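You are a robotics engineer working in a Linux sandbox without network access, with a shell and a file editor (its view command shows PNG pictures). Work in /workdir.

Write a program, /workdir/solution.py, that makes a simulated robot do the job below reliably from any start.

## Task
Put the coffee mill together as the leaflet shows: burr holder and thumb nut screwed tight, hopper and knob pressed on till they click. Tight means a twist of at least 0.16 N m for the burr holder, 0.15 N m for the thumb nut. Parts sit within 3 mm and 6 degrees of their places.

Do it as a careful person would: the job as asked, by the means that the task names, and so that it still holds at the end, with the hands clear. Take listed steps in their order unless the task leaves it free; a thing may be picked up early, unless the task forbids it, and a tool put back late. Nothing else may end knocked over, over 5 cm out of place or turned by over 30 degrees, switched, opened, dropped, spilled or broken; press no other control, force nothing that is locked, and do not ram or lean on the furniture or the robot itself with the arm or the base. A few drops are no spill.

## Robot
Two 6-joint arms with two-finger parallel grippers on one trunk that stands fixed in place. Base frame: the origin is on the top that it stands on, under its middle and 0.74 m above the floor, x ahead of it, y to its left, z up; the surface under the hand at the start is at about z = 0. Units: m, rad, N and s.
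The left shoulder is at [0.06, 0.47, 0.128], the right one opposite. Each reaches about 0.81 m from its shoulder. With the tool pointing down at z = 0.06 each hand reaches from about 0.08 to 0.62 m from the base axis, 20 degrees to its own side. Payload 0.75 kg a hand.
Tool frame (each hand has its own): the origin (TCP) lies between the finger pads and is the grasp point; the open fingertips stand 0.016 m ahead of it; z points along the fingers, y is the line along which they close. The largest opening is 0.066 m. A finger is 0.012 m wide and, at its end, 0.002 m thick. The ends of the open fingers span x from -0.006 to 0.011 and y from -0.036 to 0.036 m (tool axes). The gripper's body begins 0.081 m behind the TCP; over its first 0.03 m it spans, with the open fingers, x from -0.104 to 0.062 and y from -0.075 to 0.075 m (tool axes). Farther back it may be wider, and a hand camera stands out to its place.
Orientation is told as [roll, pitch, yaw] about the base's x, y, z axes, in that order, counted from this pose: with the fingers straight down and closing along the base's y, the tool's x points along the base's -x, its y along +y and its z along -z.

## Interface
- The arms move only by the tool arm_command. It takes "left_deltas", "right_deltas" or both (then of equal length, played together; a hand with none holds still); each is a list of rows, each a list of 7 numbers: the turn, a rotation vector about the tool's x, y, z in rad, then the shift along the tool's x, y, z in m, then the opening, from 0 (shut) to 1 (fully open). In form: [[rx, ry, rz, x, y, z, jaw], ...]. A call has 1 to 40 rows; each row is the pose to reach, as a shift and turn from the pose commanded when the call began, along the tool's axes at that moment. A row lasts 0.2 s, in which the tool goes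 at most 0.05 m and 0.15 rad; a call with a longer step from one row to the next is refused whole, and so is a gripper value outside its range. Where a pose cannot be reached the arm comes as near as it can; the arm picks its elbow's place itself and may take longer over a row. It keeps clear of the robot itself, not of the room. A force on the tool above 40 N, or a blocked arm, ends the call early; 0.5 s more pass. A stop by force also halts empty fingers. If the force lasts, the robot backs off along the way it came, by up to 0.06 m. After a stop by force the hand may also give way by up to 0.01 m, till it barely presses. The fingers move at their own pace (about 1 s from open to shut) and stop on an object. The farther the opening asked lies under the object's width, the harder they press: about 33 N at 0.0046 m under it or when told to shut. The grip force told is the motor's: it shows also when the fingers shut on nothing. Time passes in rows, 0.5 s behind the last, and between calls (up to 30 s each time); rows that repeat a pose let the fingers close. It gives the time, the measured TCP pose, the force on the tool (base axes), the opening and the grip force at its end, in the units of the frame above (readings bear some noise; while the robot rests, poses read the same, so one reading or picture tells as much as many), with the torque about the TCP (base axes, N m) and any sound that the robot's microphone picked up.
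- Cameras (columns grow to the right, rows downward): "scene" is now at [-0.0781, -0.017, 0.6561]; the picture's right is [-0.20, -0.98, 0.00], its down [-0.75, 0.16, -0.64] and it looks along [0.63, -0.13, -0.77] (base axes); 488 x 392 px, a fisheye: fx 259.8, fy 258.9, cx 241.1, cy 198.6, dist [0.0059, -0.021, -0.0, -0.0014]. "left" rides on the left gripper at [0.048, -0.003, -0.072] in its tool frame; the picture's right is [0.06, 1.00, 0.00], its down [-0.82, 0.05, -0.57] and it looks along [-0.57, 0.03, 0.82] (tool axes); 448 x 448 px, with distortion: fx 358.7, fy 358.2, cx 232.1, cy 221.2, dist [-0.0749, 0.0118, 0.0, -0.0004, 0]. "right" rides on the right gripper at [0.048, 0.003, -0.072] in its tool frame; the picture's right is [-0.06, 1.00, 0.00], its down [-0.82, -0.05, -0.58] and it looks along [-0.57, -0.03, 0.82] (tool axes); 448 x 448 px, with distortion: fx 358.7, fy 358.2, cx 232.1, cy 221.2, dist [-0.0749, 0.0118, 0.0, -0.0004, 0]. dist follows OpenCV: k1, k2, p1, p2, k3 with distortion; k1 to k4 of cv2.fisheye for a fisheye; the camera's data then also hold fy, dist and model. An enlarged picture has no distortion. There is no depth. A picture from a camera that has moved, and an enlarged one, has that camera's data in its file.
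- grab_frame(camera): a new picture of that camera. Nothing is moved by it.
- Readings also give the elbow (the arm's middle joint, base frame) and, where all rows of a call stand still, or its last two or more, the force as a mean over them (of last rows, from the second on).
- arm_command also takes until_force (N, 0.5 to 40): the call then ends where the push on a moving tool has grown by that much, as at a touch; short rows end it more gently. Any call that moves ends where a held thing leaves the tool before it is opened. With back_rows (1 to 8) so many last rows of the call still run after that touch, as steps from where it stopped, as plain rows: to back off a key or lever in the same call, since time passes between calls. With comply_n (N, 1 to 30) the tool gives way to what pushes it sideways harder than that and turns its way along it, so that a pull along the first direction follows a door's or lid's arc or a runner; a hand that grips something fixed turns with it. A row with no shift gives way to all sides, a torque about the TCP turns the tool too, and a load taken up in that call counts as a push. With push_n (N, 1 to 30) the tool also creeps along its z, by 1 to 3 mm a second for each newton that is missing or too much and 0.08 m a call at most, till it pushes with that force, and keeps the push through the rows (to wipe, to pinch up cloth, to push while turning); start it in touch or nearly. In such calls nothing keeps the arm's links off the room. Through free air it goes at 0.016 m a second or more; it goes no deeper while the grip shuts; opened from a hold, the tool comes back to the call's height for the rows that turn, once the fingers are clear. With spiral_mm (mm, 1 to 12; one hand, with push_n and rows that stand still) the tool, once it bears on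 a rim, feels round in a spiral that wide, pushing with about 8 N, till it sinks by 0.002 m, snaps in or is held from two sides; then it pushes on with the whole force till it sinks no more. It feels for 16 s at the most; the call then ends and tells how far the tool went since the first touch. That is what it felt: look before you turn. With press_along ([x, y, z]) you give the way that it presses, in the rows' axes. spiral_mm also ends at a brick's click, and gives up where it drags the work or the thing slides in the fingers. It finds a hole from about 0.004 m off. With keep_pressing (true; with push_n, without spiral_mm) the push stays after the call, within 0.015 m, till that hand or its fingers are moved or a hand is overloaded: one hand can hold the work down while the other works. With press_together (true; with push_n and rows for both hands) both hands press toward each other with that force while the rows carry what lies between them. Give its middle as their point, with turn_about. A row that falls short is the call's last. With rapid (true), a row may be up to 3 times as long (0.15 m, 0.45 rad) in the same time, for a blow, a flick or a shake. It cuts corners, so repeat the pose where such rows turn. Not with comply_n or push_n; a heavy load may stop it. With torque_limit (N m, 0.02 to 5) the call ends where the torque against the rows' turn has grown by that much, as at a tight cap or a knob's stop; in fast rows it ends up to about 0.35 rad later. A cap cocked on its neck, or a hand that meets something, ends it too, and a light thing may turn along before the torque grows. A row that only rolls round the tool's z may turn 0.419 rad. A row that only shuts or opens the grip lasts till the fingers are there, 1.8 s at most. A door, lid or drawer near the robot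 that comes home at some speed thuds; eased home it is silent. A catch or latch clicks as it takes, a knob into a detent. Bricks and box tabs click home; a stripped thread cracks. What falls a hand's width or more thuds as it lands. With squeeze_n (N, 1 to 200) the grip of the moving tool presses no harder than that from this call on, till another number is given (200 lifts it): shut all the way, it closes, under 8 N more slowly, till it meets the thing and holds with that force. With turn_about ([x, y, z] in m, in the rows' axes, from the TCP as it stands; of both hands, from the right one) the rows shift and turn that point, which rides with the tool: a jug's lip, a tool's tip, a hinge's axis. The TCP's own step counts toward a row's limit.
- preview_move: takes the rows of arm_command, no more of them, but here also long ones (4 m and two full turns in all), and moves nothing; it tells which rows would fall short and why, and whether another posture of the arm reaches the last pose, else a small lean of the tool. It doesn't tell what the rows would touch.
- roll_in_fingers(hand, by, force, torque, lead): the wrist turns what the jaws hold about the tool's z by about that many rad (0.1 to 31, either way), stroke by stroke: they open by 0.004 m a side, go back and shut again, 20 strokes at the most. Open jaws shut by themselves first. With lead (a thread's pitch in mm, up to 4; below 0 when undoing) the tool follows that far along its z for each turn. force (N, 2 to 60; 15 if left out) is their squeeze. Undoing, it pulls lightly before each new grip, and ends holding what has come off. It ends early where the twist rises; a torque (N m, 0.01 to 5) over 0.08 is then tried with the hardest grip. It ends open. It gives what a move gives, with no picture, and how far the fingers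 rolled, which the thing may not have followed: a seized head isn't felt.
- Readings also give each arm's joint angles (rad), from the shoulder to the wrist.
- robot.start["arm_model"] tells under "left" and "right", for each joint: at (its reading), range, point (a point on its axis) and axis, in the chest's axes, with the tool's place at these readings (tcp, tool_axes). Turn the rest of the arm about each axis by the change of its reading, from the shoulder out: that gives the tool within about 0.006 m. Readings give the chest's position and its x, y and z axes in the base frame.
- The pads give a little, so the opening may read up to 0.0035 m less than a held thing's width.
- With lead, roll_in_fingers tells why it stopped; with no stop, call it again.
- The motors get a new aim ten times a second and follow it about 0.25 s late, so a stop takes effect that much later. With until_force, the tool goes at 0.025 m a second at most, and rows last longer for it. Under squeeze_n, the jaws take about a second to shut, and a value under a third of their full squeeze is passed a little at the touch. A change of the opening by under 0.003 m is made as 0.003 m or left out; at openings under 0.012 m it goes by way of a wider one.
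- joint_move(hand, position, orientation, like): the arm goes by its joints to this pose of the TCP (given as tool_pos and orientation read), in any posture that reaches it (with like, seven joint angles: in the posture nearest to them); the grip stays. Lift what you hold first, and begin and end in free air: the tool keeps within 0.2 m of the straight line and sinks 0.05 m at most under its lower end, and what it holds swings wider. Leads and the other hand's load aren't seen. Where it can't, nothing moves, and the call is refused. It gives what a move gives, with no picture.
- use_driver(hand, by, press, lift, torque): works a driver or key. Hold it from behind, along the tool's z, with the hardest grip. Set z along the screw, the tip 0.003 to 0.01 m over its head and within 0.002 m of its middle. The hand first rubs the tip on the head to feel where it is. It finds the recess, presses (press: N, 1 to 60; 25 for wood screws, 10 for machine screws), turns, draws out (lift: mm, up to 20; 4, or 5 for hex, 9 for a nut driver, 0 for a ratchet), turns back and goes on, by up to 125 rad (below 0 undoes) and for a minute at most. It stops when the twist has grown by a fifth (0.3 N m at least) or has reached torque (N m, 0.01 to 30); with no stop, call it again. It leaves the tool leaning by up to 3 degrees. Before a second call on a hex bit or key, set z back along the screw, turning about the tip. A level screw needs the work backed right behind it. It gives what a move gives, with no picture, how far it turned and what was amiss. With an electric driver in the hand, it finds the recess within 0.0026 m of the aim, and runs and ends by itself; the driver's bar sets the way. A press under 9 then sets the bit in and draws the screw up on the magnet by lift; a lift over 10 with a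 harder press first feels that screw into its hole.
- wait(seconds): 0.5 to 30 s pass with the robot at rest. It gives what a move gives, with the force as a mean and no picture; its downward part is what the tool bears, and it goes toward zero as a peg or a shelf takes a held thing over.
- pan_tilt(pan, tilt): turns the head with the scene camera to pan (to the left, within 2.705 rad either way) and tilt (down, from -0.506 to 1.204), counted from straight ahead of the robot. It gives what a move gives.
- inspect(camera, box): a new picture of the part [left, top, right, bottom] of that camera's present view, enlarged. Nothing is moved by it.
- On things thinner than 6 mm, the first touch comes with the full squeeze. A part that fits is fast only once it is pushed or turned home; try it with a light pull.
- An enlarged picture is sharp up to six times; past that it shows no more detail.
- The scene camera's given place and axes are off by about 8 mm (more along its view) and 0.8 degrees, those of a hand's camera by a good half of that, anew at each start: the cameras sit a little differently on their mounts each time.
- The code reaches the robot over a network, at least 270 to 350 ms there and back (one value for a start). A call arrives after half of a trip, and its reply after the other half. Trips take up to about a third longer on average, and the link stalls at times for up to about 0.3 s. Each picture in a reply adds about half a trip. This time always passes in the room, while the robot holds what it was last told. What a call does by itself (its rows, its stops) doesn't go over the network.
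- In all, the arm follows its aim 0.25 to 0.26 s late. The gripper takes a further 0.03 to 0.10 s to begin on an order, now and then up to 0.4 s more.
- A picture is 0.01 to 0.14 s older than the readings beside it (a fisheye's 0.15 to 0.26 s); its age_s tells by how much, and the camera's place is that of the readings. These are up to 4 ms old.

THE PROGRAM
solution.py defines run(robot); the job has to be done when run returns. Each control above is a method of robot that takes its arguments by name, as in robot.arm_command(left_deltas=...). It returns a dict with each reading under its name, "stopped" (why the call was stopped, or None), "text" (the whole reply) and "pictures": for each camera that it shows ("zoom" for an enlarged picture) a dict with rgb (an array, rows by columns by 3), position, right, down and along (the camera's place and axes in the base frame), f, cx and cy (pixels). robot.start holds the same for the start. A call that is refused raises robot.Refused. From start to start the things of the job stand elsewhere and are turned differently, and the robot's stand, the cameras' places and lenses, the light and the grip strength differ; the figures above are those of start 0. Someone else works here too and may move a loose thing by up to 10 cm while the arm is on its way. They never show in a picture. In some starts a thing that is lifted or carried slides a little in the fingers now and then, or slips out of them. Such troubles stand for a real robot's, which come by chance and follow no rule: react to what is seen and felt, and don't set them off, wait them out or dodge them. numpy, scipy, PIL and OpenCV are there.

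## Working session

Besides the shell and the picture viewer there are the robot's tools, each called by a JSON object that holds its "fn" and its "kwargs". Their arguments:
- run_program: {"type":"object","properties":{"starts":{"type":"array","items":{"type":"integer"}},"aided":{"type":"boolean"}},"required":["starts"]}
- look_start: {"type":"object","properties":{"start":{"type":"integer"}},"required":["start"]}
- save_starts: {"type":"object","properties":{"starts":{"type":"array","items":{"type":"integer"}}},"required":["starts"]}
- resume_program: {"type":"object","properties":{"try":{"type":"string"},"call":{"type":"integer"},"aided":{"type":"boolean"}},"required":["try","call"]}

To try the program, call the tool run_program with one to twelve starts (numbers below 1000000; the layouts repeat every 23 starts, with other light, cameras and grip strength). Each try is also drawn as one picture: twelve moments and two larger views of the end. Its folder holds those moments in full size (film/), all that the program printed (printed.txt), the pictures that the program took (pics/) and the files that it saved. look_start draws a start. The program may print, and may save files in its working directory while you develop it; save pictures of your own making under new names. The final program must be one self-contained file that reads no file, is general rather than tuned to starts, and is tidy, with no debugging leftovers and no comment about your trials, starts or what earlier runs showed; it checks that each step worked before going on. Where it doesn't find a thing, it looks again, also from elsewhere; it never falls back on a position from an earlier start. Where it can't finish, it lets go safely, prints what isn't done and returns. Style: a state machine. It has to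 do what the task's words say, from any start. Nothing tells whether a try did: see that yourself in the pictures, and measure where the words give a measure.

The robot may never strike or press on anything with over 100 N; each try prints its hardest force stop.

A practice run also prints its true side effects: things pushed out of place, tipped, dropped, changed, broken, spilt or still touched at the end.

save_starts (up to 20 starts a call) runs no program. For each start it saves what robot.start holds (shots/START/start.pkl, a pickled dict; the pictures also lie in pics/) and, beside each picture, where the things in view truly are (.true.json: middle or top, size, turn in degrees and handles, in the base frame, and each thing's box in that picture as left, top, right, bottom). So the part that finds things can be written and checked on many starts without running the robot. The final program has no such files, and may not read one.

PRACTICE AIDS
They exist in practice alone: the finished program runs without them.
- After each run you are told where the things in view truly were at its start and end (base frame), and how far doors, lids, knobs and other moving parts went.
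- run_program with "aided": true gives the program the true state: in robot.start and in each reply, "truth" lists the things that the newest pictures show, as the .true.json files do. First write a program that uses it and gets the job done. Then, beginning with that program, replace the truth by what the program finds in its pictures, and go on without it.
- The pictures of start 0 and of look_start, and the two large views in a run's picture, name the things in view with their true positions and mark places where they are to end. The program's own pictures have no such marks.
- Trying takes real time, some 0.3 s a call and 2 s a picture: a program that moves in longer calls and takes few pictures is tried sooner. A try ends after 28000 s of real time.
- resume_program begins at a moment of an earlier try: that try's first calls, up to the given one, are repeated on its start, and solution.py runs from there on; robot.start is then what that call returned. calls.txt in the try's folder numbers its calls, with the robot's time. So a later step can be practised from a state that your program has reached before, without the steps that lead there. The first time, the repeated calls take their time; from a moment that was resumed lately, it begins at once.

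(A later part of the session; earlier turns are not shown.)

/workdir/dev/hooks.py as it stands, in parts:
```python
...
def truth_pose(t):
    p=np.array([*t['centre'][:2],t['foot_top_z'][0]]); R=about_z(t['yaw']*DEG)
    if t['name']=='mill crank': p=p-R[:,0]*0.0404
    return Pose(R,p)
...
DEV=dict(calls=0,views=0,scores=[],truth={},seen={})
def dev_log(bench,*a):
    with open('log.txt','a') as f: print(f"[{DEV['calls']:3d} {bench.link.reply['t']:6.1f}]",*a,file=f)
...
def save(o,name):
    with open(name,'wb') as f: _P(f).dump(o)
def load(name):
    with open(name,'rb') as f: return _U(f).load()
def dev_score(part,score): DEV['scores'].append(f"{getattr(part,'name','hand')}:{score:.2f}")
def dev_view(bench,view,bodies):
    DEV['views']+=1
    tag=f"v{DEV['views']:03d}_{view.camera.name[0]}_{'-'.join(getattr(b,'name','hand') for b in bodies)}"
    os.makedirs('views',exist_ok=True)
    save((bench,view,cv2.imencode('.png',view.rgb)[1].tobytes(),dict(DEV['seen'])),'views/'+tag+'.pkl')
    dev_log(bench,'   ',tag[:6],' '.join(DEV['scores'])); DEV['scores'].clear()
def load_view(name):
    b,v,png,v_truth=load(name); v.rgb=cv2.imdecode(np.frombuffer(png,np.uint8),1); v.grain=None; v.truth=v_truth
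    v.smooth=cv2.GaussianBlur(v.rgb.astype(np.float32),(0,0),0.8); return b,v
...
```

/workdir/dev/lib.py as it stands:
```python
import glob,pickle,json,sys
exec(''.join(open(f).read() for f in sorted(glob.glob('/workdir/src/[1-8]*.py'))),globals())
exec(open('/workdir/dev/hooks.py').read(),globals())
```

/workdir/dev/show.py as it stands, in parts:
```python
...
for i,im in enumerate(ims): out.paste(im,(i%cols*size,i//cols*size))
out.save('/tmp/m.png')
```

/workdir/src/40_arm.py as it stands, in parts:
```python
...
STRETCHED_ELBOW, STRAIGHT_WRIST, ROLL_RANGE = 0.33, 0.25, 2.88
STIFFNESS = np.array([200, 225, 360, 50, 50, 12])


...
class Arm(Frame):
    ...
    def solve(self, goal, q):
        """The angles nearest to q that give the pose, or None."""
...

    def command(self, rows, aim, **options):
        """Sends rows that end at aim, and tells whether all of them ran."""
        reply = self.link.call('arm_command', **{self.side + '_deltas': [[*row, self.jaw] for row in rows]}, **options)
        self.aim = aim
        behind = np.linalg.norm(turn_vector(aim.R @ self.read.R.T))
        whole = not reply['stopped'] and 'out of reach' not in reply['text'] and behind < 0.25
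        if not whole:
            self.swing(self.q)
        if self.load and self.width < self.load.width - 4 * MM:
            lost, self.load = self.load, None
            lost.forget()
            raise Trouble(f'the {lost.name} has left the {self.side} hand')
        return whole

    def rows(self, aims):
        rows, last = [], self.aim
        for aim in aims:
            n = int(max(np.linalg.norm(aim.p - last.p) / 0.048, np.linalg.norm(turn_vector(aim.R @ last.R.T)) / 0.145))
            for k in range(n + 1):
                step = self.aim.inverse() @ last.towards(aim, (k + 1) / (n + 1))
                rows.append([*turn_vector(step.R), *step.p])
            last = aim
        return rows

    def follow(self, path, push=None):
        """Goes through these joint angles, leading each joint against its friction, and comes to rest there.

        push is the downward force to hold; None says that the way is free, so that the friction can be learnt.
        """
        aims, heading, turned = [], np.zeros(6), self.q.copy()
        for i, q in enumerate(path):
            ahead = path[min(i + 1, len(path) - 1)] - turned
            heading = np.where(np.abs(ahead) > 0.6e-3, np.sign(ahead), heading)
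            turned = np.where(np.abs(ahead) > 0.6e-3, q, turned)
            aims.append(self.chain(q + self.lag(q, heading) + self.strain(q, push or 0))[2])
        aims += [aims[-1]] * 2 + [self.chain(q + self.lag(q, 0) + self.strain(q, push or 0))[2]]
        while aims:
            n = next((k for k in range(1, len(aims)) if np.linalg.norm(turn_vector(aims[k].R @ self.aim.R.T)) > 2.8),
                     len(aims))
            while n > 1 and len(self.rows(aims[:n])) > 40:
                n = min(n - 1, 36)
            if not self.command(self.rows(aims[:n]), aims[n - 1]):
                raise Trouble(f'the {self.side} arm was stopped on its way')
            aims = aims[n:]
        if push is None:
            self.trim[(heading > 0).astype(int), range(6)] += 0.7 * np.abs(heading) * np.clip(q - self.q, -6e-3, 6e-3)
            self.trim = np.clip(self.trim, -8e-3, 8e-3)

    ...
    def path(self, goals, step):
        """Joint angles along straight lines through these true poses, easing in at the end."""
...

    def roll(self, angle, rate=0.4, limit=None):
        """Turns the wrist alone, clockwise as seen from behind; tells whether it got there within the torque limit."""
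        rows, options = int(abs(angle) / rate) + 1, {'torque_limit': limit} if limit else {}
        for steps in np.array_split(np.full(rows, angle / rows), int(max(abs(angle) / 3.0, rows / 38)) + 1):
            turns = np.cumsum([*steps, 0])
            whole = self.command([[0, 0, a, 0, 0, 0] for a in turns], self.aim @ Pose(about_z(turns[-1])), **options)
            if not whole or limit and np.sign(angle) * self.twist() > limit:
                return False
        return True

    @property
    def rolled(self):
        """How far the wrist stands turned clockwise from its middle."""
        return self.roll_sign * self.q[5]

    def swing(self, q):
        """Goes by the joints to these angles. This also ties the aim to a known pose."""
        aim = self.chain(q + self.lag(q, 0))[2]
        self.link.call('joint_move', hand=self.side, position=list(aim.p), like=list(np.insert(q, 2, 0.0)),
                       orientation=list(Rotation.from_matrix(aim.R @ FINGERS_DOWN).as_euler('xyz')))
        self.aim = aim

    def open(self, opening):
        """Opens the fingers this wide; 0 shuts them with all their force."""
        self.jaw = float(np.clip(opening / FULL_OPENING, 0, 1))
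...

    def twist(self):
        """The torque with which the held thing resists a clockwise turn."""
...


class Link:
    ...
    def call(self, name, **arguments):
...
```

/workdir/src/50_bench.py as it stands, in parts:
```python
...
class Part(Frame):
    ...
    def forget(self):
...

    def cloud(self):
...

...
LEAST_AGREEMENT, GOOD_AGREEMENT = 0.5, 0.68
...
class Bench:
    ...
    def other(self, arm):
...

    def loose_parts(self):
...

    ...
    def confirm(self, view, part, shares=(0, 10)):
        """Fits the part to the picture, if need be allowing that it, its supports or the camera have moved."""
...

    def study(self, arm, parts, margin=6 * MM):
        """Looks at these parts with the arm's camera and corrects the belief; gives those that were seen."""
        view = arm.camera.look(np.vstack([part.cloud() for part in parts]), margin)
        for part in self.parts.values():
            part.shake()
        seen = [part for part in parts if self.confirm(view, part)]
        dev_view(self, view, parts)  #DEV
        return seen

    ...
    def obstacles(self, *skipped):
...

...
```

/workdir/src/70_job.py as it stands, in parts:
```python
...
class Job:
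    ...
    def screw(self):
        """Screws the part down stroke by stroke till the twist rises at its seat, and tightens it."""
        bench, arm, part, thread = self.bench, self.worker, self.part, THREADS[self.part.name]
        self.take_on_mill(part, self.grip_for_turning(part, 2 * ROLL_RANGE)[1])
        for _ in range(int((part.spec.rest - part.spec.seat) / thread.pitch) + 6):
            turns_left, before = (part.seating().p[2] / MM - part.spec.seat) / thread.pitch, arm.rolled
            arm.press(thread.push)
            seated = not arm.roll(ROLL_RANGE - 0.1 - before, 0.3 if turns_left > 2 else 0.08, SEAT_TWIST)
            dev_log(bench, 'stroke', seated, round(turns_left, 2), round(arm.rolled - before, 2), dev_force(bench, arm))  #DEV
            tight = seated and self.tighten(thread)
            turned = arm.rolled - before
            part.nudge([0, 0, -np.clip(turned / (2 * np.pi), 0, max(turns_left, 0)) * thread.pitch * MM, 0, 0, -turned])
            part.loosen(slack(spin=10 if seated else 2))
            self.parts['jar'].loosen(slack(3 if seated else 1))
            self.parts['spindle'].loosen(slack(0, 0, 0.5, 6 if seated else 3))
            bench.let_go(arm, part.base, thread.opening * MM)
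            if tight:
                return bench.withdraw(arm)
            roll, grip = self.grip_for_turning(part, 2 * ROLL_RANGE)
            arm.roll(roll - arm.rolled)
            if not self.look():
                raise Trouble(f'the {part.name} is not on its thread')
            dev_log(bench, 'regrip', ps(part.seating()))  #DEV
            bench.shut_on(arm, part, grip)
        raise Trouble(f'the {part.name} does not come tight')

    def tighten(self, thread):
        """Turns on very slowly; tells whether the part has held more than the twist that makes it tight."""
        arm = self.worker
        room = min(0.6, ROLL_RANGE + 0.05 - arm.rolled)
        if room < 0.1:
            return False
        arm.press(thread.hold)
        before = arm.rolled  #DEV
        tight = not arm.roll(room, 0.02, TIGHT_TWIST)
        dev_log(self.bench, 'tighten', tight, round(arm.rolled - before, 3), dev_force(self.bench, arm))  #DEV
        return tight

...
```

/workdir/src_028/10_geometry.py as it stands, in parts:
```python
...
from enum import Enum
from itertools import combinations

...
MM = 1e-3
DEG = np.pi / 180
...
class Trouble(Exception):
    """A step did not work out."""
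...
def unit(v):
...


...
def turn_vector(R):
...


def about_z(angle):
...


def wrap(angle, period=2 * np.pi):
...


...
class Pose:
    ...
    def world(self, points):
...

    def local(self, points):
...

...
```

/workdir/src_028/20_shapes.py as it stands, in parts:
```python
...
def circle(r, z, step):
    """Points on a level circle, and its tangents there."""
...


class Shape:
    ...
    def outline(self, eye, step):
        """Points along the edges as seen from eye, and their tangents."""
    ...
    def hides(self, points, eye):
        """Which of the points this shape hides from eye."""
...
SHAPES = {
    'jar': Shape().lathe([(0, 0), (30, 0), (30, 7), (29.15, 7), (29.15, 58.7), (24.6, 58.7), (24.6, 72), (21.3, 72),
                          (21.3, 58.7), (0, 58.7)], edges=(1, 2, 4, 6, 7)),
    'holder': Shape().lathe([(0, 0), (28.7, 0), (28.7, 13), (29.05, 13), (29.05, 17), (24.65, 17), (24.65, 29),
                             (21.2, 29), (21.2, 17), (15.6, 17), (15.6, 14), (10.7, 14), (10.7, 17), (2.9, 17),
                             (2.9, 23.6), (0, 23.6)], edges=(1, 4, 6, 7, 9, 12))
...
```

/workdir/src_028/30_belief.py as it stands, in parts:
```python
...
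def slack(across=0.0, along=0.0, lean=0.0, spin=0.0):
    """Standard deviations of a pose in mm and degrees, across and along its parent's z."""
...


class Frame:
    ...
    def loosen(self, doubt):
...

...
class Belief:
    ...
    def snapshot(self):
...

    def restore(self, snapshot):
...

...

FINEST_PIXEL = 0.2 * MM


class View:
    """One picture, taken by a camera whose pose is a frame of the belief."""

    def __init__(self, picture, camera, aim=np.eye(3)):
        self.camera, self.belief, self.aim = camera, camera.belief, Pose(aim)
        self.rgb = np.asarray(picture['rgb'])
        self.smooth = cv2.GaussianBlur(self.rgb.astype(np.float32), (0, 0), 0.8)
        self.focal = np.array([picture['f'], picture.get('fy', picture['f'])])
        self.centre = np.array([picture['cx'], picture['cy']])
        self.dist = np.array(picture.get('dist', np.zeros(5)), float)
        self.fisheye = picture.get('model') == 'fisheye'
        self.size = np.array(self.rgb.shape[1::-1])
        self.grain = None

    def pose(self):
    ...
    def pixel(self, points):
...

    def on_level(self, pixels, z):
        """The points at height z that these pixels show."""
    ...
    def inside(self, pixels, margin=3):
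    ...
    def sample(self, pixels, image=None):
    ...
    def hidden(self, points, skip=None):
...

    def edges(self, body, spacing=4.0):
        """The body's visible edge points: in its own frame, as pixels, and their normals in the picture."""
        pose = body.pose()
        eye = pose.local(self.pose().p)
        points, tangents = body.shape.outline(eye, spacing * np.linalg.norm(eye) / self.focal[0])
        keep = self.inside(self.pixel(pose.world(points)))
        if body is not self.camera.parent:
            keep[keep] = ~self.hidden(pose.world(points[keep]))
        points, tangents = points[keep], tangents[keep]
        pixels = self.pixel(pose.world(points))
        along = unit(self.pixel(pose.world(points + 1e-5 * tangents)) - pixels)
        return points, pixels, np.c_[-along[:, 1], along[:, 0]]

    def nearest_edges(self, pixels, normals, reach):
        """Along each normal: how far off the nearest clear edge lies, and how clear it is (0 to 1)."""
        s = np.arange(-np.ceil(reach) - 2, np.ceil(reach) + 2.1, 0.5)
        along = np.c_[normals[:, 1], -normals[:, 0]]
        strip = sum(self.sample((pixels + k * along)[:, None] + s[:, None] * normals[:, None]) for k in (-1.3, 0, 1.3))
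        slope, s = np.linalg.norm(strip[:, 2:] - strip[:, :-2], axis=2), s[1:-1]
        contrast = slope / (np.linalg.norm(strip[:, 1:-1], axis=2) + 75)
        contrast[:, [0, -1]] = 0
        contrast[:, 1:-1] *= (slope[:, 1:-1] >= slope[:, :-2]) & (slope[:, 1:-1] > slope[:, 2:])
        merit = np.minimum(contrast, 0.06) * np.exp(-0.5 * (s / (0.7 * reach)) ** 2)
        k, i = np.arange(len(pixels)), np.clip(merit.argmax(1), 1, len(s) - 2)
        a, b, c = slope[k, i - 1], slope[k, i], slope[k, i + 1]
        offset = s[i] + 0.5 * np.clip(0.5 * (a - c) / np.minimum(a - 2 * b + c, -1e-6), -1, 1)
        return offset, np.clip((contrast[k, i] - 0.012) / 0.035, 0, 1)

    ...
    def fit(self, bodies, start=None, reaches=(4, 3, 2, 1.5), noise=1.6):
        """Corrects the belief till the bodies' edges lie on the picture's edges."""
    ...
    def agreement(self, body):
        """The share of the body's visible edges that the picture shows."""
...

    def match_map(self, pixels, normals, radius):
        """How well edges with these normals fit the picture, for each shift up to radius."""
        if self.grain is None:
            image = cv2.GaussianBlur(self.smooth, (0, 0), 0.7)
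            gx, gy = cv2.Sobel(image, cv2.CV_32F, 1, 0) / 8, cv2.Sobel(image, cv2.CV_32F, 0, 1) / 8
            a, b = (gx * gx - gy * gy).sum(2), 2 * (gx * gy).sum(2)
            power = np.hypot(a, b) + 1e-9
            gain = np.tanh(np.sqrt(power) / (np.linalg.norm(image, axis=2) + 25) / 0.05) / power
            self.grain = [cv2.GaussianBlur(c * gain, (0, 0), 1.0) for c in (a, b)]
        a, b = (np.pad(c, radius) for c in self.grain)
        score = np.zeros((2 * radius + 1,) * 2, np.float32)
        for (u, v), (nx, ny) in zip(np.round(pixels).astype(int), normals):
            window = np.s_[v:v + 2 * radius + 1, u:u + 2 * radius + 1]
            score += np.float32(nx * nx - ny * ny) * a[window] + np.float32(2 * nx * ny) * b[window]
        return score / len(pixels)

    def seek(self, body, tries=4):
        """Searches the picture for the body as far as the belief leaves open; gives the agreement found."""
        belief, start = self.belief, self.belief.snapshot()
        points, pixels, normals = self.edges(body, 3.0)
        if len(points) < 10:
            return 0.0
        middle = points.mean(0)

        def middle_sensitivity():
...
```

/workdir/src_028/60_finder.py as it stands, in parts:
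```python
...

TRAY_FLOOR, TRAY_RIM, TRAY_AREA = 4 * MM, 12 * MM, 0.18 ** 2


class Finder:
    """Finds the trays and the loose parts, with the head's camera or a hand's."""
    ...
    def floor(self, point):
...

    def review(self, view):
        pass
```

```bash
cd /workdir; cat > /tmp/ed.py <<'E'
def sub(f,a,b,n=1):
    s=open(f).read(); assert s.count(a)>=1,(f,a); assert n==0 or s.count(a)==n,(f,a,s.count(a)); open(f,'w').write(s.replace(a,b))
def span(f,a,b,new):
    s=open(f).read(); assert s.count(a)==1,(a,s.count(a)); i=s.index(a); j=s.index(b,i+1) if b else len(s); open(f,'w').write(s[:i]+new+s[j:])
G,S,B,A,N,F,J=['/workdir/src/'+x for x in '10_geometry.py 20_shapes.py 30_belief.py 40_arm.py 50_bench.py 60_finder.py 70_job.py'.split()]
E
cp /tmp/ed.py dev/ed.py; python3 - <<'E'
exec(open('/workdir/dev/ed.py').read())
span(A,"    def command(self","    def rows(self",'''    def command(self, rows, aim, **options):
        """Sends rows that end at aim; gives the reason if not all of them ran."""
        reply = self.link.call('arm_command', **{self.side + '_deltas': [[*row, self.jaw] for row in rows]}, **options)
        short = 'out of reach' in reply['text'] or np.linalg.norm(turn_vector(aim.R @ self.read.R.T)) > 0.25
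        self.aim, stop = aim, reply['stopped'] or short and 'it fell short'
        if stop:
            self.swing(self.q)
        if self.load and self.width < self.load.width - 4 * MM:
            lost, self.load = self.load, None
            lost.forget()
            raise Trouble(f'the {lost.name} has left the {self.side} hand')
        return stop

''')
sub(A,'''            if not self.command(self.rows(aims[:n]), aims[n - 1]):
                raise Trouble(f'the {self.side} arm was stopped on its way')
''','''            stop = self.command(self.rows(aims[:n]), aims[n - 1])
            if stop:
                raise Trouble(f'the {self.side} arm did not get there: {stop}')
''')
span(A,"    def roll(self, angle","    @property",'''    def roll(self, angle, rate=0.4, limit=None):
        """Turns the wrist alone, clockwise as seen from behind; tells whether it has met the torque limit."""
        rows, options = int(abs(angle) / rate) + 1, {'torque_limit': limit} if limit else {}
        for steps in np.array_split(np.full(rows, angle / rows), int(max(abs(angle) / 3.0, rows / 38)) + 1):
            turns = np.cumsum([*steps, 0])
            stop = self.command([[0, 0, a, 0, 0, 0] for a in turns], self.aim @ Pose(about_z(turns[-1])), **options)
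            if stop and 'torque' not in stop:
                raise Trouble(f'the {self.side} wrist did not turn: {stop}')
            if stop or limit and np.sign(angle) * self.twist() > limit + WRIST_FRICTION:
                return True
        return False

''')
sub(A,"STIFFNESS = np.array([200, 225, 360, 50, 50, 12])\n","STIFFNESS, WRIST_FRICTION = np.array([200, 225, 360, 50, 50, 12]), 0.04\n")
sub(J,"seated = not arm.roll(","seated = arm.roll(")
sub(J,"tight = not arm.roll(","tight = arm.roll(")
# belief
span(B,"    def edges(self, body","    def nearest_edges",'''    def normals(self, pose, points, tangents):
        """Where these edge points of a thing at this pose lie in the picture, and the edges' normals there."""
        pixels = self.pixel(pose.world(points))
        along = unit(self.pixel(pose.world(points + 1e-5 * tangents)) - pixels)
        return pixels, np.c_[-along[:, 1], along[:, 0]]

    def edges(self, body, spacing=4.0):
        """The body's visible edge points: in its own frame, as pixels, and their normals in the picture."""
        pose = body.pose()
        eye = pose.local(self.pose().p)
        points, tangents = body.shape.outline(eye, spacing * np.linalg.norm(eye) / self.focal[0])
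        keep = self.inside(self.pixel(pose.world(points)))
        if body is not self.camera.parent:
            keep[keep] = ~self.hidden(pose.world(points[keep]))
        return points[keep], *self.normals(pose, points[keep], tangents[keep])

    def share_shown(self, body):
        """How much of the body is in the picture and not behind another one."""
        points = body.pose().world(body.shape.cloud[::3])
        return np.mean(self.inside(self.pixel(points)) & ~self.hidden(points, body))

''')
span(B,"    def match_map(self","    def seek(self",'''    @cached_property
    def grain(self):
        """For each pixel, the direction of the edge there (as a doubled angle) times its clearness."""
        image = cv2.GaussianBlur(self.smooth, (0, 0), 0.7)
        gx, gy = cv2.Sobel(image, cv2.CV_32F, 1, 0) / 8, cv2.Sobel(image, cv2.CV_32F, 0, 1) / 8
        doubled = np.dstack([(gx * gx - gy * gy).sum(2), 2 * (gx * gy).sum(2)])
        power = np.linalg.norm(doubled, axis=2) + 1e-9
        gain = np.tanh(np.sqrt(power) / (np.linalg.norm(image, axis=2) + 25) / 0.05) / power
        return cv2.GaussianBlur(doubled * gain[..., None], (0, 0), 1.0)

    def match(self, pixels, normals, grain):
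        """How well edges with these normals fit the picture, for each row of pixels."""
        found = self.sample(pixels, grain) * self.inside(pixels)[..., None]
        return np.einsum('rpk,pk->r', found, double_angle(normals)) / len(normals)

    def match_map(self, pixels, normals, radius):
        """How well edges with these normals fit the picture, for each shift up to radius."""
        a, b = (np.pad(self.grain[..., k], radius) for k in (0, 1))
        score = np.zeros((2 * radius + 1,) * 2, np.float32)
        for (u, v), (cos, sin) in zip(np.round(pixels).astype(int), double_angle(normals)):
            window = np.s_[v:v + 2 * radius + 1, u:u + 2 * radius + 1]
            score += cos * a[window] + sin * b[window]
        return score / len(pixels)

''')
sub(B,"        self.grain = None\n","")
sub(B,'''FINEST_PIXEL = 0.2 * MM

''','''FINEST_PIXEL = 0.2 * MM


def double_angle(normals):
    x, y = normals.T
    return np.c_[x * x - y * y, 2 * x * y].astype(np.float32)

''')
sub(G,"from itertools","from functools import cached_property\nfrom itertools")
sub('/workdir/dev/hooks.py',"v.grain=None;","v.__dict__.pop('grain',None);")
sub(N,"    def study(self, arm","""    def find_spin(self, view, part):
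        \"\"\"Tries the part at every turn about its axis, and takes the one that the picture shows.\"\"\"
        start, scores = part.value, []
        spins = np.arange(0, part.spec.period, 2) * DEG
        for spin in spins:
            part.value = start @ Pose(about_z(spin))
            _, pixels, normals = view.edges(part, 3.0)
            scores.append(view.match(pixels[None], normals, view.grain)[0] if len(pixels) > 10 else 0)
        spin = wrap(spins[np.argmax(scores)], part.spec.period * DEG)
        dev_spin(part, spin, scores)  #DEV
        part.value = start
        if abs(spin) > 5 * DEG:
            part.value = start @ Pose(about_z(spin))
            part.loosen(slack(0.5, 0, 0, 4))
            view.fit([part])

    def study(self, arm""")
span(F,"    def review(self",None,'''    def review(self, view):
        """Confirms the loose parts that the picture should show, and searches it for the missing ones."""
        bench = self.bench
        for part in bench.loose_parts():
            if part.shape and view.share_shown(part) > 0.7 and not self.recognise(view, part):
                part.forget()
        finds = [(self.trial(view, part, pose), part, pose)
                 for part in bench.loose_parts() if not part.shape for pose in self.hunt(view, part)]
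        dev_finds(bench, finds)  #DEV
        for score, part, pose in sorted(finds, key=lambda find: -find[0]):
            others = cKDTree(bench.obstacles())
            if score > SURE_AGREEMENT and not part.shape and others.query(pose.world(SHAPES[part.name].cloud))[0].mean() > 8 * MM:
                part.found(pose, FIRST_DOUBT)
                self.recognise(view, part)
        dev_view(bench, view, bench.loose_parts())  #DEV

    def recognise(self, view, part):
        seen = self.bench.confirm(view, part)
        if seen and part.spec.period:
            self.bench.find_spin(view, part)
        return seen

    def trial(self, view, part, pose):
        """How well the part agrees with the picture near this pose; the belief stays as it was."""
        before = self.belief.snapshot()
        part.found(pose, FIRST_DOUBT)
        score = view.seek(part, tries=2) if view.share_shown(part) > 0.8 else 0.0
        part.forget()
        self.belief.restore(before)
        return score

    def hunt(self, view, part):
        """The few poses on the table at which the part's edges fit the picture best."""
        shape, grain, finds = SHAPES[part.name], cv2.GaussianBlur(view.grain, (0, 0), 1.5), []
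        turns = [about_z(yaw * DEG) for yaw in range(0, 360, 8 if part.spec.period == 360 else 360)]
        for us, vs in product(*(np.array_split(np.arange(0, size, 4.0), 4) for size in view.size)):
            places = view.on_level(np.array(list(product(us, vs))), TRAY_FLOOR / 2)
            places = places[np.all((places[:, :2] > TABLE[0]) & (places[:, :2] < TABLE[1]), axis=1)]
            for R in turns if len(places) else ():
                pose = Pose(R, places.mean(0))
                eye = pose.local(view.pose().p)
                points, tangents = shape.outline(eye, 4 * MM)
                keep = np.flatnonzero(~shape.hides(points, eye))
                keep = keep[::len(keep) // 50 + 1]
                pixels = view.pixel((places[:, None] + points[keep] @ R.T).reshape(-1, 3)).reshape(len(places), -1, 2)
                scores = view.match(pixels, view.normals(pose, points[keep], tangents[keep])[1], grain)
                finds.append((scores.max(), Pose(R, places[scores.argmax()])))
        poses = []
        for _, pose in sorted(finds, key=lambda find: -find[0]):
            if len(poses) < 3 and all(np.linalg.norm(pose.p - other.p) > 8 * MM for other in poses):
                poses.append(Pose(pose.R, (*pose.p[:2], self.floor(pose.p))))
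        return poses
''')
sub(F,"0.18 ** 2\n","0.18 ** 2\nTABLE = (0.0, -0.55), (0.6, 0.55)\nSURE_AGREEMENT, FIRST_DOUBT = 0.6, slack(3, 0.2, 0.1, 5)\n")
sub(G,"import combinations","import combinations, product")
s=open('/workdir/dev/hooks.py').read()
s=s.replace("def dev_view(","""def dev_spin(part,spin,scores): DEV['scores'].append(f"spin({part.name}):{np.degrees(spin):.0f}/{max(scores):.2f}/{np.median(scores):.2f}")
def dev_finds(bench,finds):
    DEV['finds']=finds
    if finds: dev_log(bench,'finds',' '.join(f"{p.name}:{s:.2f}@{q.p[0]*1000:.0f},{q.p[1]*1000:.0f}" for s,p,q in sorted(finds,key=lambda f:-f[0]) if s>0.45))
def dev_view(""")
open('/workdir/dev/hooks.py','w').write(s)
E
cat > dev/t_find.py <<'E'
"""t_find.py glob : run review from scratch on saved views"""
exec(open('/workdir/dev/lib.py').read())
dev_view=lambda *a:None; dev_log=lambda *a:None
for f in [x for g in sys.argv[1:] for x in sorted(glob.glob(g))]:
    b,v=load_view(f); fi=Finder(b); fi.floor=lambda p: 0.004 if abs(p[1]-T.get('jar',{'centre':[0,9]})['centre'][1])>0.04 else 0
    T=v.truth; old={p.name:p.pose() for p in b.loose_parts() if p.shape}
    for p in b.loose_parts(): p.forget()
    t0=time.time(); DEV['scores'].clear(); fi.review(v); out=[]; wrong=0
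    for p in b.loose_parts():
        if p.shape:
            if p.name in old:
                e=np.linalg.norm(p.pose().p-old[p.name].p)*1000
                ey=f"/{np.degrees(wrap(p.pose().yaw-truth_pose(T[p.name]).yaw,p.spec.period*DEG)):.0f}d" if p.spec.period and p.name in T else ''
            else: e,ey=999,''
            out.append(f"{p.name}:{max(s for s,q,_ in DEV['finds'] if q is p):.2f} {e:.0f}mm{ey}")
        elif p.name in old:
            p.found(old[p.name],slack()); sh=v.share_shown(p); p.forget()
            if sh>0.8: out.append(f"MISS {p.name} {max([s for s,q,_ in DEV['finds'] if q is p],default=0):.2f}")
    fp=max([(s,q.name) for s,q,pose in DEV['finds'] if q.name not in old or np.linalg.norm(pose.p-old[q.name].p)>0.015],default=(0,''))
    print(f.split('/')[1],os.path.basename(f)[:6],f'{time.time()-t0:.0f}s',' | '.join(out),f'  FP {fp[0]:.2f} {fp[1]}',flush=True)
E
python3 dev/t_find.py 'runs/028*/views/v00[23]_s*'
```

```text
028_start0 v002_s 8s holder:0.86 1mm/1d | ring:0.84 2mm/-0d | nut:1.00 1mm | knob:0.67 1mm   FP 0.60 hopper
028_start0 v003_s 8s spindle:0.85 1mm/-10d | hopper:0.95 1mm | crank:0.77 1mm/-0d   FP 0.47 nut
028_start13 v002_s 8s holder:0.81 0mm/1d | ring:0.90 0mm/0d | nut:0.98 0mm | knob:0.76 0mm   FP 0.51 ring
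028_start13 v003_s 9s spindle:0.80 1mm/-3d | hopper:0.94 2mm | crank:0.81 2mm/-0d   FP 0.52 crank
028_start2 v002_s 8s holder:0.83 2mm/1d | ring:0.86 2mm/-0d | nut:0.94 2mm | knob:0.71 2mm   FP 0.61 knob
028_start2 v003_s 9s spindle:0.82 1mm/-3d | hopper:0.89 1mm | crank:0.78 3mm/1d | nut:0.63 408mm   FP 0.63 nut
028_start6 v002_s 8s holder:0.85 1mm/0d | ring:0.86 1mm/-0d | nut:0.97 1mm | knob:0.71 2mm   FP 0.57 nut
028_start6 v003_s 6s spindle:0.82 1mm/-0d | hopper:0.96 1mm | crank:0.82 1mm/1d   FP 0.60 nut
028_start8 v002_s 8s holder:0.80 1mm/1d | ring:0.90 1mm/-1d | nut:0.93 1mm | knob:0.72 1mm   FP 0.54 ring
028_start8 v003_s 9s spindle:0.86 1mm/-1d | hopper:0.94 1mm | crank:0.79 1mm/-0d   FP 0.60 knob
028_start9 v002_s 8s holder:0.82 1mm/-0d | ring:0.81 1mm/1d | nut:0.99 1mm | knob:0.69 1mm   FP 0.51 ring
028_start9 v003_s 8s spindle:0.82 1mm/6d | hopper:0.95 1mm | crank:0.77 1mm/-0d | nut:0.64 407mm   FP 0.64 nut
```

```bash
cd /workdir; cat > dev/t_col.py <<'E'
exec(open('/workdir/dev/lib.py').read())
R={}
for d in sorted(glob.glob('runs/028*')):
  for f in sorted(glob.glob(d+'/views/*.pkl')):
    n=int(os.path.basename(f)[1:4])
    if n>12 and f.count('-')<3: continue
    b,v=load_view(f)
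    for p in b.loose_parts():
        if p.shape and v.share_shown(p)>0.9:
            px=v.pixel(p.cloud()); c=np.median(v.sample(px[None])[0],0)+4
            ref=np.median(v.smooth.reshape(-1,3),0)+4
            R.setdefault((p.name,v.camera.name=='scene'),[]).append([np.log(c[0]/c[1]),np.log(c[2]/c[1]),np.log(c.mean()/ref.mean()),np.log(c.mean()/128)])
    if n in (2,5):
        x=v.smooth.reshape(-1,3)+4; g=x[:,1]>1.2*x[:,0]
        for k,m in (('green',g),('wood',~g)):
            c=np.median(x[m],0); R.setdefault((k,v.camera.name=='scene'),[]).append([np.log(c[0]/c[1]),np.log(c[2]/c[1]),0,np.log(c.mean()/128)])
for k,a in sorted(R.items()):
    a=np.array(a); print(k,len(a),'med',np.median(a,0),'lo',np.percentile(a,2,axis=0),'hi',np.percentile(a,98,axis=0))
E
python3 dev/t_col.py
```

```text
('crank', False) 18 med [-0.05 -0.1   0.09 -0.23] lo [-0.13 -0.21 -0.13 -0.72] hi [-0.   -0.03  0.36  0.2 ]
('crank', True) 9 med [-0.12 -0.2  -0.28 -0.74] lo [-0.15 -0.25 -0.31 -0.79] hi [-0.01 -0.16 -0.24 -0.41]
('green', False) 6 med [-0.42 -0.46  0.   -0.48] lo [-0.45 -0.52  0.   -0.66] hi [-0.41 -0.39  0.   -0.39]
('green', True) 6 med [-0.34 -0.4   0.   -0.34] lo [-0.37 -0.49  0.   -0.47] hi [-0.31 -0.37  0.   -0.23]
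('holder', False) 28 med [-0.06 -0.12 -0.95 -1.23] lo [-0.15 -0.2  -1.2  -1.82] hi [ 0.07 -0.03 -0.63 -0.86]
('holder', True) 7 med [-0.06 -0.14 -1.09 -1.17] lo [-0.09 -0.22 -1.21 -1.33] hi [ 0.06 -0.07 -0.74 -0.81]
('hopper', False) 19 med [ 0.76 -0.35 -0.49 -0.84] lo [ 0.26 -0.51 -0.79 -1.17] hi [ 0.95 -0.19 -0.41 -0.6 ]
('hopper', True) 9 med [ 0.99 -0.42 -0.68 -1.11] lo [ 0.92 -0.51 -0.76 -1.25] hi [ 1.02 -0.39 -0.65 -0.8 ]
('jar', False) 9 med [ 0.04 -0.11 -0.07 -0.16] lo [-0.04 -0.24 -0.18 -0.4 ] hi [ 0.09 -0.06  0.03  0.07]
('knob', False) 65 med [ 0.18 -0.43 -0.28 -0.67] lo [-0.38 -0.59 -0.56 -1.03] hi [ 0.35 -0.34  0.47 -0.1 ]
('knob', True) 9 med [ 0.24 -0.48 -0.6  -0.69] lo [ 0.22 -0.58 -0.62 -0.78] hi [ 0.27 -0.44 -0.55 -0.49]
('nut', False) 29 med [ 0.09 -1.03 -0.36 -0.64] lo [-0.33 -1.26 -0.62 -1.04] hi [ 0.21 -0.66 -0.26 -0.37]
('nut', True) 9 med [ 0.12 -0.99 -0.47 -0.55] lo [ 0.01 -1.04 -0.49 -0.66] hi [ 0.22 -0.9  -0.36 -0.3 ]
('ring', False) 30 med [ 0.   -0.21  0.32 -0.05] lo [-0.1  -0.31 -0.27 -0.56] hi [ 0.05 -0.12  0.55  0.2 ]
('ring', True) 9 med [ 0.05 -0.17 -0.04 -0.01] lo [-0.04 -0.27 -0.13 -0.18] hi [ 0.08 -0.15  0.16  0.15]
('spindle', False) 27 med [ 0.   -0.23  0.02 -0.37] lo [-0.36 -0.45 -0.31 -0.56] hi [ 0.08 -0.14  0.16 -0.14]
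('spindle', True) 9 med [ 0.07 -0.21 -0.07 -0.49] lo [ 0.03 -0.3  -0.15 -0.57] hi [ 0.12 -0.18 -0.05 -0.24]
('wood', False) 6 med [ 0.17 -0.32  0.   -0.14] lo [ 0.12 -0.4   0.   -0.33] hi [ 0.19 -0.29  0.   -0.06]
('wood', True) 6 med [ 0.2  -0.32  0.   -0.04] lo [ 0.15 -0.41  0.   -0.13] hi [ 0.22 -0.31  0.    0.09]
```

```bash
cd /workdir; python3 - <<'E'
exec(open('/workdir/dev/ed.py').read())
sub(B,"    def nearest_edges",'''    def colour(self, body):
        """The median colour inside the body's outline."""
        pose = body.pose()
        cloud = pose.world(body.shape.cloud)
        corners = self.pixel(cloud)
        pixels = np.array(list(product(*np.linspace(corners.min(0), corners.max(0), 30).T)))
        behind = self.on_level(pixels, cloud[:, 2].min() - 1 * MM)
        within = body.shape.hides(pose.local(behind), pose.local(self.pose().p))
        return np.median(self.sample(pixels[within][None])[0], axis=0)

    def nearest_edges''')
E
sed -i 's/px=v.pixel(p.cloud()); c=np.median(v.sample(px\[None\])\[0\],0)+4/c=v.colour(p)+4\n            if v.agreement(p)<0.55: continue/' dev/t_col.py; python3 dev/t_col.py
```

```text
('crank', False) 17 med [ 0.02 -0.03  0.28 -0.02] lo [-0.05 -0.13  0.03 -0.55] hi [0.04 0.01 0.72 0.59]
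('crank', True) 9 med [-0.01 -0.09 -0.2  -0.63] lo [-0.03 -0.15 -0.23 -0.69] hi [ 0.07 -0.07 -0.18 -0.35]
('green', False) 6 med [-0.42 -0.46  0.   -0.48] lo [-0.45 -0.52  0.   -0.66] hi [-0.41 -0.39  0.   -0.39]
('green', True) 6 med [-0.34 -0.4   0.   -0.34] lo [-0.37 -0.49  0.   -0.47] hi [-0.31 -0.37  0.   -0.23]
('holder', False) 27 med [-0.05 -0.1  -0.99 -1.28] lo [-0.2  -0.24 -1.45 -2.05] hi [ 0.04 -0.02 -0.64 -0.87]
('holder', True) 7 med [-0.07 -0.16 -1.35 -1.29] lo [-0.11 -0.27 -1.41 -1.53] hi [ 0.07 -0.08 -0.84 -0.93]
('hopper', False) 16 med [ 0.78 -0.52 -0.6  -0.99] lo [ 0.43 -0.63 -0.78 -1.29] hi [ 1.01 -0.27 -0.5  -0.74]
('hopper', True) 9 med [ 1.04 -0.54 -0.76 -1.18] lo [ 0.96 -0.62 -0.84 -1.31] hi [ 1.07 -0.5  -0.7  -0.85]
('jar', False) 5 med [ 0.04 -0.1  -0.08 -0.13] lo [-0.04 -0.16 -0.11 -0.28] hi [ 0.05 -0.06 -0.07  0.06]
('knob', False) 31 med [ 0.35 -0.54 -0.41 -0.82] lo [ 0.14 -0.7  -0.8  -1.26] hi [ 0.39 -0.46 -0.1  -0.45]
('knob', True) 9 med [ 0.37 -0.53 -0.59 -0.68] lo [ 0.34 -0.59 -0.6  -0.76] hi [ 0.4  -0.49 -0.54 -0.48]
('nut', False) 26 med [ 0.17 -1.17 -0.47 -0.76] lo [-0.16 -1.32 -0.74 -1.06] hi [ 0.24 -1.01 -0.28 -0.54]
('nut', True) 9 med [ 0.18 -1.13 -0.69 -0.8 ] lo [ 0.13 -1.19 -0.71 -0.86] hi [ 0.21 -1.1  -0.59 -0.52]
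('ring', False) 25 med [ 0.04 -0.19  0.49  0.05] lo [-0.05 -0.3  -0.23 -0.38] hi [ 0.06 -0.13  0.69  0.26]
('ring', True) 9 med [ 0.07 -0.16  0.18  0.07] lo [ 0.04 -0.24  0.12  0.05] hi [ 0.09 -0.15  0.22  0.23]
('spindle', False) 21 med [ 0.01 -0.23  0.05 -0.42] lo [-0.06 -0.34 -0.3  -0.66] hi [ 0.06 -0.13  0.24 -0.22]
('spindle', True) 9 med [ 0.06 -0.2  -0.04 -0.47] lo [ 0.01 -0.27 -0.1  -0.53] hi [ 0.08 -0.17 -0.   -0.18]
('wood', False) 6 med [ 0.17 -0.32  0.   -0.14] lo [ 0.12 -0.4   0.   -0.33] hi [ 0.19 -0.29  0.   -0.06]
('wood', True) 6 med [ 0.2  -0.32  0.   -0.04] lo [ 0.15 -0.41  0.   -0.13] hi [ 0.22 -0.31  0.    0.09]
```

```bash
cd /workdir; python3 - <<'E'
exec(open('/workdir/dev/ed.py').read())
sub(F,"SURE_AGREEMENT, FIRST_DOUBT = 0.6, slack(3, 0.2, 0.1, 5)\n","""SURE_AGREEMENT, FIRST_DOUBT = 0.56, slack(3, 0.2, 0.1, 5)
COLOURS = {'jar': (117, 112, 101), 'holder': (32, 33, 29), 'spindle': (88, 85, 69), 'ring': (144, 137, 114),
           'hopper': (78, 30, 17), 'crank': (98, 98, 92), 'nut': (79, 67, 19), 'knob': (84, 58, 32)}


def colour_distance(seen, known):
    \"\"\"How far a colour is from a known one; light and camera alone make up to about 1.5.\"\"\"
    a, b = (np.log(np.array([r / g, b / g, r + g + b])) for r, g, b in np.add([seen, known], 4.0))
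    return np.linalg.norm((a - b) / np.r_[0.11 + 0.17 * np.abs(b[:2]), 0.5])
""")
sub(F,'''        score = view.seek(part, tries=2) if view.share_shown(part) > 0.8 else 0.0
''','''        score = view.seek(part, tries=2) if view.share_shown(part) > 0.8 else 0.0
        if score > LEAST_AGREEMENT:
            score -= 0.1 * max(0, colour_distance(view.colour(part), COLOURS[part.name]) - 1.5)
''')
sub(F,'''            others = cKDTree(bench.obstacles())
            if score > SURE_AGREEMENT and not part.shape and others.query(pose.world(SHAPES[part.name].cloud))[0].mean() > 8 * MM:
''','''            apart = cKDTree(bench.obstacles()).query(pose.world(SHAPES[part.name].cloud))[0].mean() > 8 * MM
            if score > SURE_AGREEMENT and apart and not part.shape:
''')
E
cat > dev/t_rev.py <<'E'
"""confirm scores of known loose parts in hover views"""
exec(open('/workdir/dev/lib.py').read())
for d in sorted(glob.glob(sys.argv[1])):
  L=open(d+'/log.txt').read().split('\n')
  for i,l in enumerate(L):
    if 'STATE PICK' in l:
        tag=[x for x in L[i:i+8] if ' v' in x and '_' in x]
        if not tag: continue
        n=tag[0].split(' v')[1][:3]; f=glob.glob(f'{d}/views/v{n}_*')[0]; b,v=load_view(f); out=[]
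        for p in b.loose_parts():
            if p.shape and v.share_shown(p)>0.5:
                sh=v.share_shown(p); out.append(f"{p.name} {sh:.1f} {v.seek(p):.2f} c{colour_distance(v.colour(p),COLOURS[p.name]):.1f}")
        print(d[-7:],n,l.split('PICK')[1].split()[0],'|',' | '.join(out))
E
python3 dev/t_find.py 'runs/028*/views/v00[3]_s*' & python3 dev/t_rev.py 'runs/028_start[01]*' > /tmp/o.txt; wait; cat /tmp/o.txt
```

```text
028_start0 v003_s 15s spindle:0.85 1mm/-10d | hopper:0.95 1mm | crank:0.77 1mm/-0d   FP 0.47 nut
028_start13 v003_s 9s spindle:0.80 1mm/-3d | hopper:0.94 2mm | crank:0.81 2mm/-0d   FP 0.52 crank
028_start2 v003_s 9s spindle:0.82 1mm/-3d | hopper:0.89 1mm | crank:0.78 3mm/1d | nut:0.61 408mm | knob:0.59 491mm   FP 0.61 nut
028_start6 v003_s 7s spindle:0.82 1mm/-0d | hopper:0.96 1mm | crank:0.82 1mm/1d   FP 0.53 crank
028_start8 v003_s 9s spindle:0.86 1mm/-1d | hopper:0.94 1mm | crank:0.79 1mm/-0d | knob:0.57 529mm   FP 0.57 knob
028_start9 v003_s 8s spindle:0.82 1mm/6d | hopper:0.95 1mm | crank:0.77 1mm/-1d | nut:0.63 407mm | knob:0.59 488mm   FP 0.63 nut
_start0 012 jar | jar 1.0 0.75 c0.2
_start0 029 holder | holder 1.0 0.78 c0.6 | nut 1.0 0.99 c0.6
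_start0 089 spindle | spindle 1.0 0.79 c0.7
_start0 104 ring | ring 1.0 0.90 c0.2
_start0 124 hopper | hopper 1.0 0.96 c1.3
_start0 152 crank | 
_start0 181 nut | nut 1.0 0.95 c0.9
_start0 225 nut | knob 0.7 0.83 c0.8
_start0 316 nut | 
start13 012 jar | jar 1.0 0.65 c0.8 | ring 1.0 0.84 c1.2 | nut 1.0 0.91 c1.1
start13 028 holder | holder 1.0 0.75 c0.9 | nut 1.0 0.92 c0.2
start13 082 spindle | spindle 1.0 0.91 c0.9 | nut 0.9 0.96 c2.8
start13 095 ring | ring 1.0 0.90 c0.5 | nut 0.7 0.85 c4.3
start13 113 hopper | hopper 1.0 0.96 c1.5
start13 141 crank | 
start13 164 nut | nut 1.0 0.92 c0.3
start13 227 knob | knob 1.0 0.83 c0.5
```

```bash
cd /workdir; cat > /tmp/t.py <<'E'
exec(open('/workdir/dev/lib.py').read())
ims=[]
for f,n in [('028_start0/views/v002','knob'),('028_start9/views/v002','knob'),('028_start13/views/v227','knob'),('028_start13/views/v012','jar'),('028_start0/views/v012','jar'),('028_start13/views/v003','crank'),('028_start13/views/v002','holder'),('028_start13/views/v028','holder')]:
    b,v=load_view(glob.glob('runs/'+f+'*')[0]); p=b.parts[n]; v.seek(p)
    _,px,nr=v.edges(p,2.5); off,cl=v.nearest_edges(px,nr,2); ok=np.minimum(2*cl,1)*(abs(off)<1.1)
    c=(px.min(0)+px.max(0))/2; h=np.ptp(px,axis=0).max()*0.65; s=400/(2*h)
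    im=cv2.warpAffine((255*(v.rgb/255.)**0.7).astype(np.uint8),np.array([[s,0,200-s*c[0]],[0,s,200-s*c[1]]]),(400,400),flags=cv2.INTER_CUBIC)
    for q,o in zip((px-c)*s+200,ok): cv2.circle(im,(int(q[0]),int(q[1])),1,(0,255,255) if o>0.5 else (255,0,0),-1)
    ims.append(im)
Image.fromarray(np.vstack([np.hstack(ims[:4]),np.hstack(ims[4:])])).save('/tmp/m.png')
dev_view=lambda *a:None; dev_log=lambda *a:None
for r in (2,9,8):
    b,v=load_view(glob.glob(f'runs/028_start{r}/views/v003*')[0]); fi=Finder(b); b.parts['nut'].forget(); b.parts['knob'].forget(); fi.review(v)
    print([(q.name,round(s,2),pose.p.round(2)) for s,q,pose in DEV['finds'] if s>0.5])
E
python3 /tmp/t.py
```

```text
[('nut', np.float64(0.62), array([ 0.55, -0.28,  0.  ])), ('knob', np.float64(0.57), array([ 0.54, -0.27,  0.  ]))]
[('nut', np.float64(0.65), array([ 0.55, -0.36,  0.  ])), ('knob', 0.59, array([ 0.53, -0.35,  0.  ]))]
[('nut', np.float64(0.55), array([ 0.55, -0.23,  0.  ])), ('knob', np.float64(0.53), array([ 0.53, -0.23,  0.  ]))]
```

View /tmp/m.png

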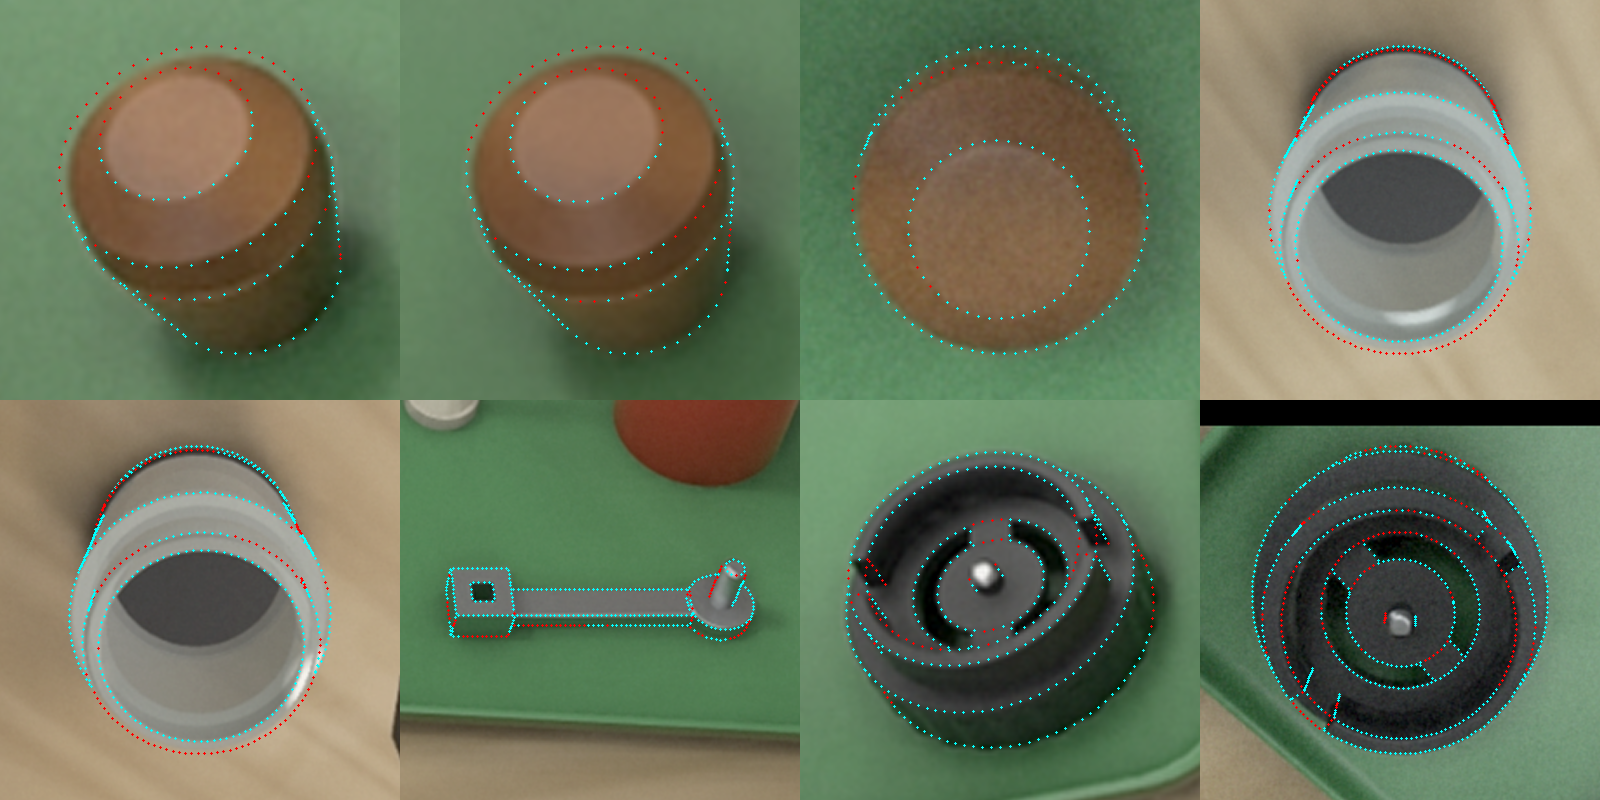

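```bash
cd /workdir; cat > dev/dims3.py <<'E'
"""refine ring radii/heights of lathe shapes on saved views"""
exec(open('/workdir/dev/lib.py').read())
for name in sys.argv[1:]:
    sh=SHAPES[name]; K=len(sh.rings); H=np.zeros((2*K,2*K)); g=np.zeros(2*K); cnt=np.zeros(K); okc=np.zeros(K); nv=0
    fs=[f for f in sorted(glob.glob('runs/028*/views/*.pkl')) if name in f and f.split('/')[1] not in('028_start6','028_start9')]
    for f in fs[::max(1,len(fs)//70)]:
        b,v=load_view(f); p=b.parts[name]
        if not p.shape or v.agreement(p)<0.55: continue
        pts,px,nr=v.edges(p,3); off,cl=v.nearest_edges(px,nr,3); pose=p.pose()
        D=np.stack([((v.pixel(pose.world(pts+1e-5*e))-px)*nr).sum(1)/1e-2 for e in np.eye(3)],1)
        J=np.zeros((len(pts),2*K))
        for k,(at,r,z) in enumerate(sh.rings):
            d=pts-at; m=(abs(np.hypot(d[:,0],d[:,1])-r)<1e-6)&(abs(d[:,2]-z)<1e-6)
            J[m,2*k]=(D[m,:2]*unit(d[m,:2])).sum(1); J[m,2*k+1]=D[m,2]; cnt[k]+=m.sum(); okc[k]+=(np.minimum(2*cl,1)*(abs(off)<1.1))[m].sum()
        N=np.c_[D,np.cross(pts-pts.mean(0),D)[:,:2]*20]*0.7; w=cl/(1+(off/2)**2)/4
        M=np.diag(w)-(N.T*w).T@np.linalg.solve(np.eye(5)+N.T*w@N,N.T*w)
        H+=J.T@M@J; g+=J.T@M@off; nv+=1
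    x=np.linalg.solve(H+np.eye(2*K)*30,g)
    print(name,nv,'views')
    for k,(at,r,z) in enumerate(sh.rings): print(f'   r {r*1000:.2f} {x[2*k]:+.2f}  z {z*1000:.2f} {x[2*k+1]:+.2f}  ok {okc[k]/max(cnt[k],1):.2f} n {cnt[k]:.0f}')
E
python3 dev/dims3.py knob jar nut crank > /tmp/a.txt & python3 dev/dims3.py holder hopper ring spindle > /tmp/b.txt; wait; cat /tmp/a.txt /tmp/b.txt
```

```text
knob 41 views
   r 10.00 -0.08  z 0.00 -0.02  ok 0.86 n 858
   r 14.00 -0.12  z 20.50 +0.06  ok 0.81 n 1281
   r 14.00 -0.34  z 28.00 +0.07  ok 0.61 n 2164
   r 8.30 -0.16  z 33.00 +0.10  ok 0.76 n 1401
jar 73 views
   r 30.00 -0.03  z 0.00 +0.12  ok 0.87 n 3018
   r 30.00 +0.21  z 7.00 +0.02  ok 0.60 n 3784
   r 29.15 +0.04  z 58.70 -0.20  ok 0.75 n 3373
   r 24.60 -0.12  z 72.00 -0.56  ok 0.23 n 1697
   r 21.30 +0.02  z 72.00 -0.11  ok 0.97 n 1416
nut 66 views
   r 11.90 -0.05  z 0.00 +0.11  ok 0.79 n 2632
   r 11.90 -0.06  z 14.20 +0.04  ok 0.81 n 3162
   r 7.90 -0.06  z 18.00 +0.03  ok 0.79 n 2031
crank 40 views
   r 10.95 -0.11  z 0.00 -0.03  ok 0.81 n 872
   r 10.95 -0.05  z 6.20 -0.04  ok 0.76 n 1445
   r 3.05 -0.32  z 26.00 -0.12  ok 0.51 n 374
holder 75 views
   r 28.70 +0.13  z 0.00 +0.15  ok 0.62 n 4122
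   r 29.05 +0.03  z 17.00 +0.02  ok 0.85 n 7831
   r 24.65 +0.06  z 29.00 -0.04  ok 0.82 n 10294
   r 21.20 +0.14  z 29.00 +0.05  ok 0.56 n 8719
   r 15.60 -0.06  z 17.00 -0.05  ok 0.78 n 4003
   r 10.70 -0.01  z 17.00 +0.12  ok 0.80 n 2615
hopper 51 views
   r 29.15 +0.01  z 0.00 +0.37  ok 0.84 n 2902
   r 29.15 +0.05  z 50.00 -0.13  ok 0.82 n 5819
   r 25.70 -0.07  z 50.00 +0.00  ok 0.89 n 4474
   r 10.30 +0.07  z 50.00 -0.05  ok 0.75 n 1338
   r 6.50 -0.10  z 50.00 +0.04  ok 0.93 n 582
ring 74 views
   r 18.50 +0.11  z 0.00 +0.03  ok 0.73 n 1133
   r 19.50 +0.03  z 22.00 -0.09  ok 0.94 n 7450
   r 13.60 +0.01  z 22.00 -0.09  ok 0.85 n 5257
   r 9.05 -0.04  z 14.80 +0.85  ok 0.45 n 2053
spindle 39 views
   r 12.55 -0.01  z 0.00 -0.04  ok 0.67 n 136
   r 12.55 +0.20  z 6.00 +0.06  ok 0.77 n 458
   r 5.85 -0.05  z 18.00 +0.17  ok 0.66 n 282
   r 5.30 -0.04  z 57.90 +0.03  ok 0.73 n 605
   r 1.90 -0.04  z 83.00 -0.12  ok 0.51 n 253
```

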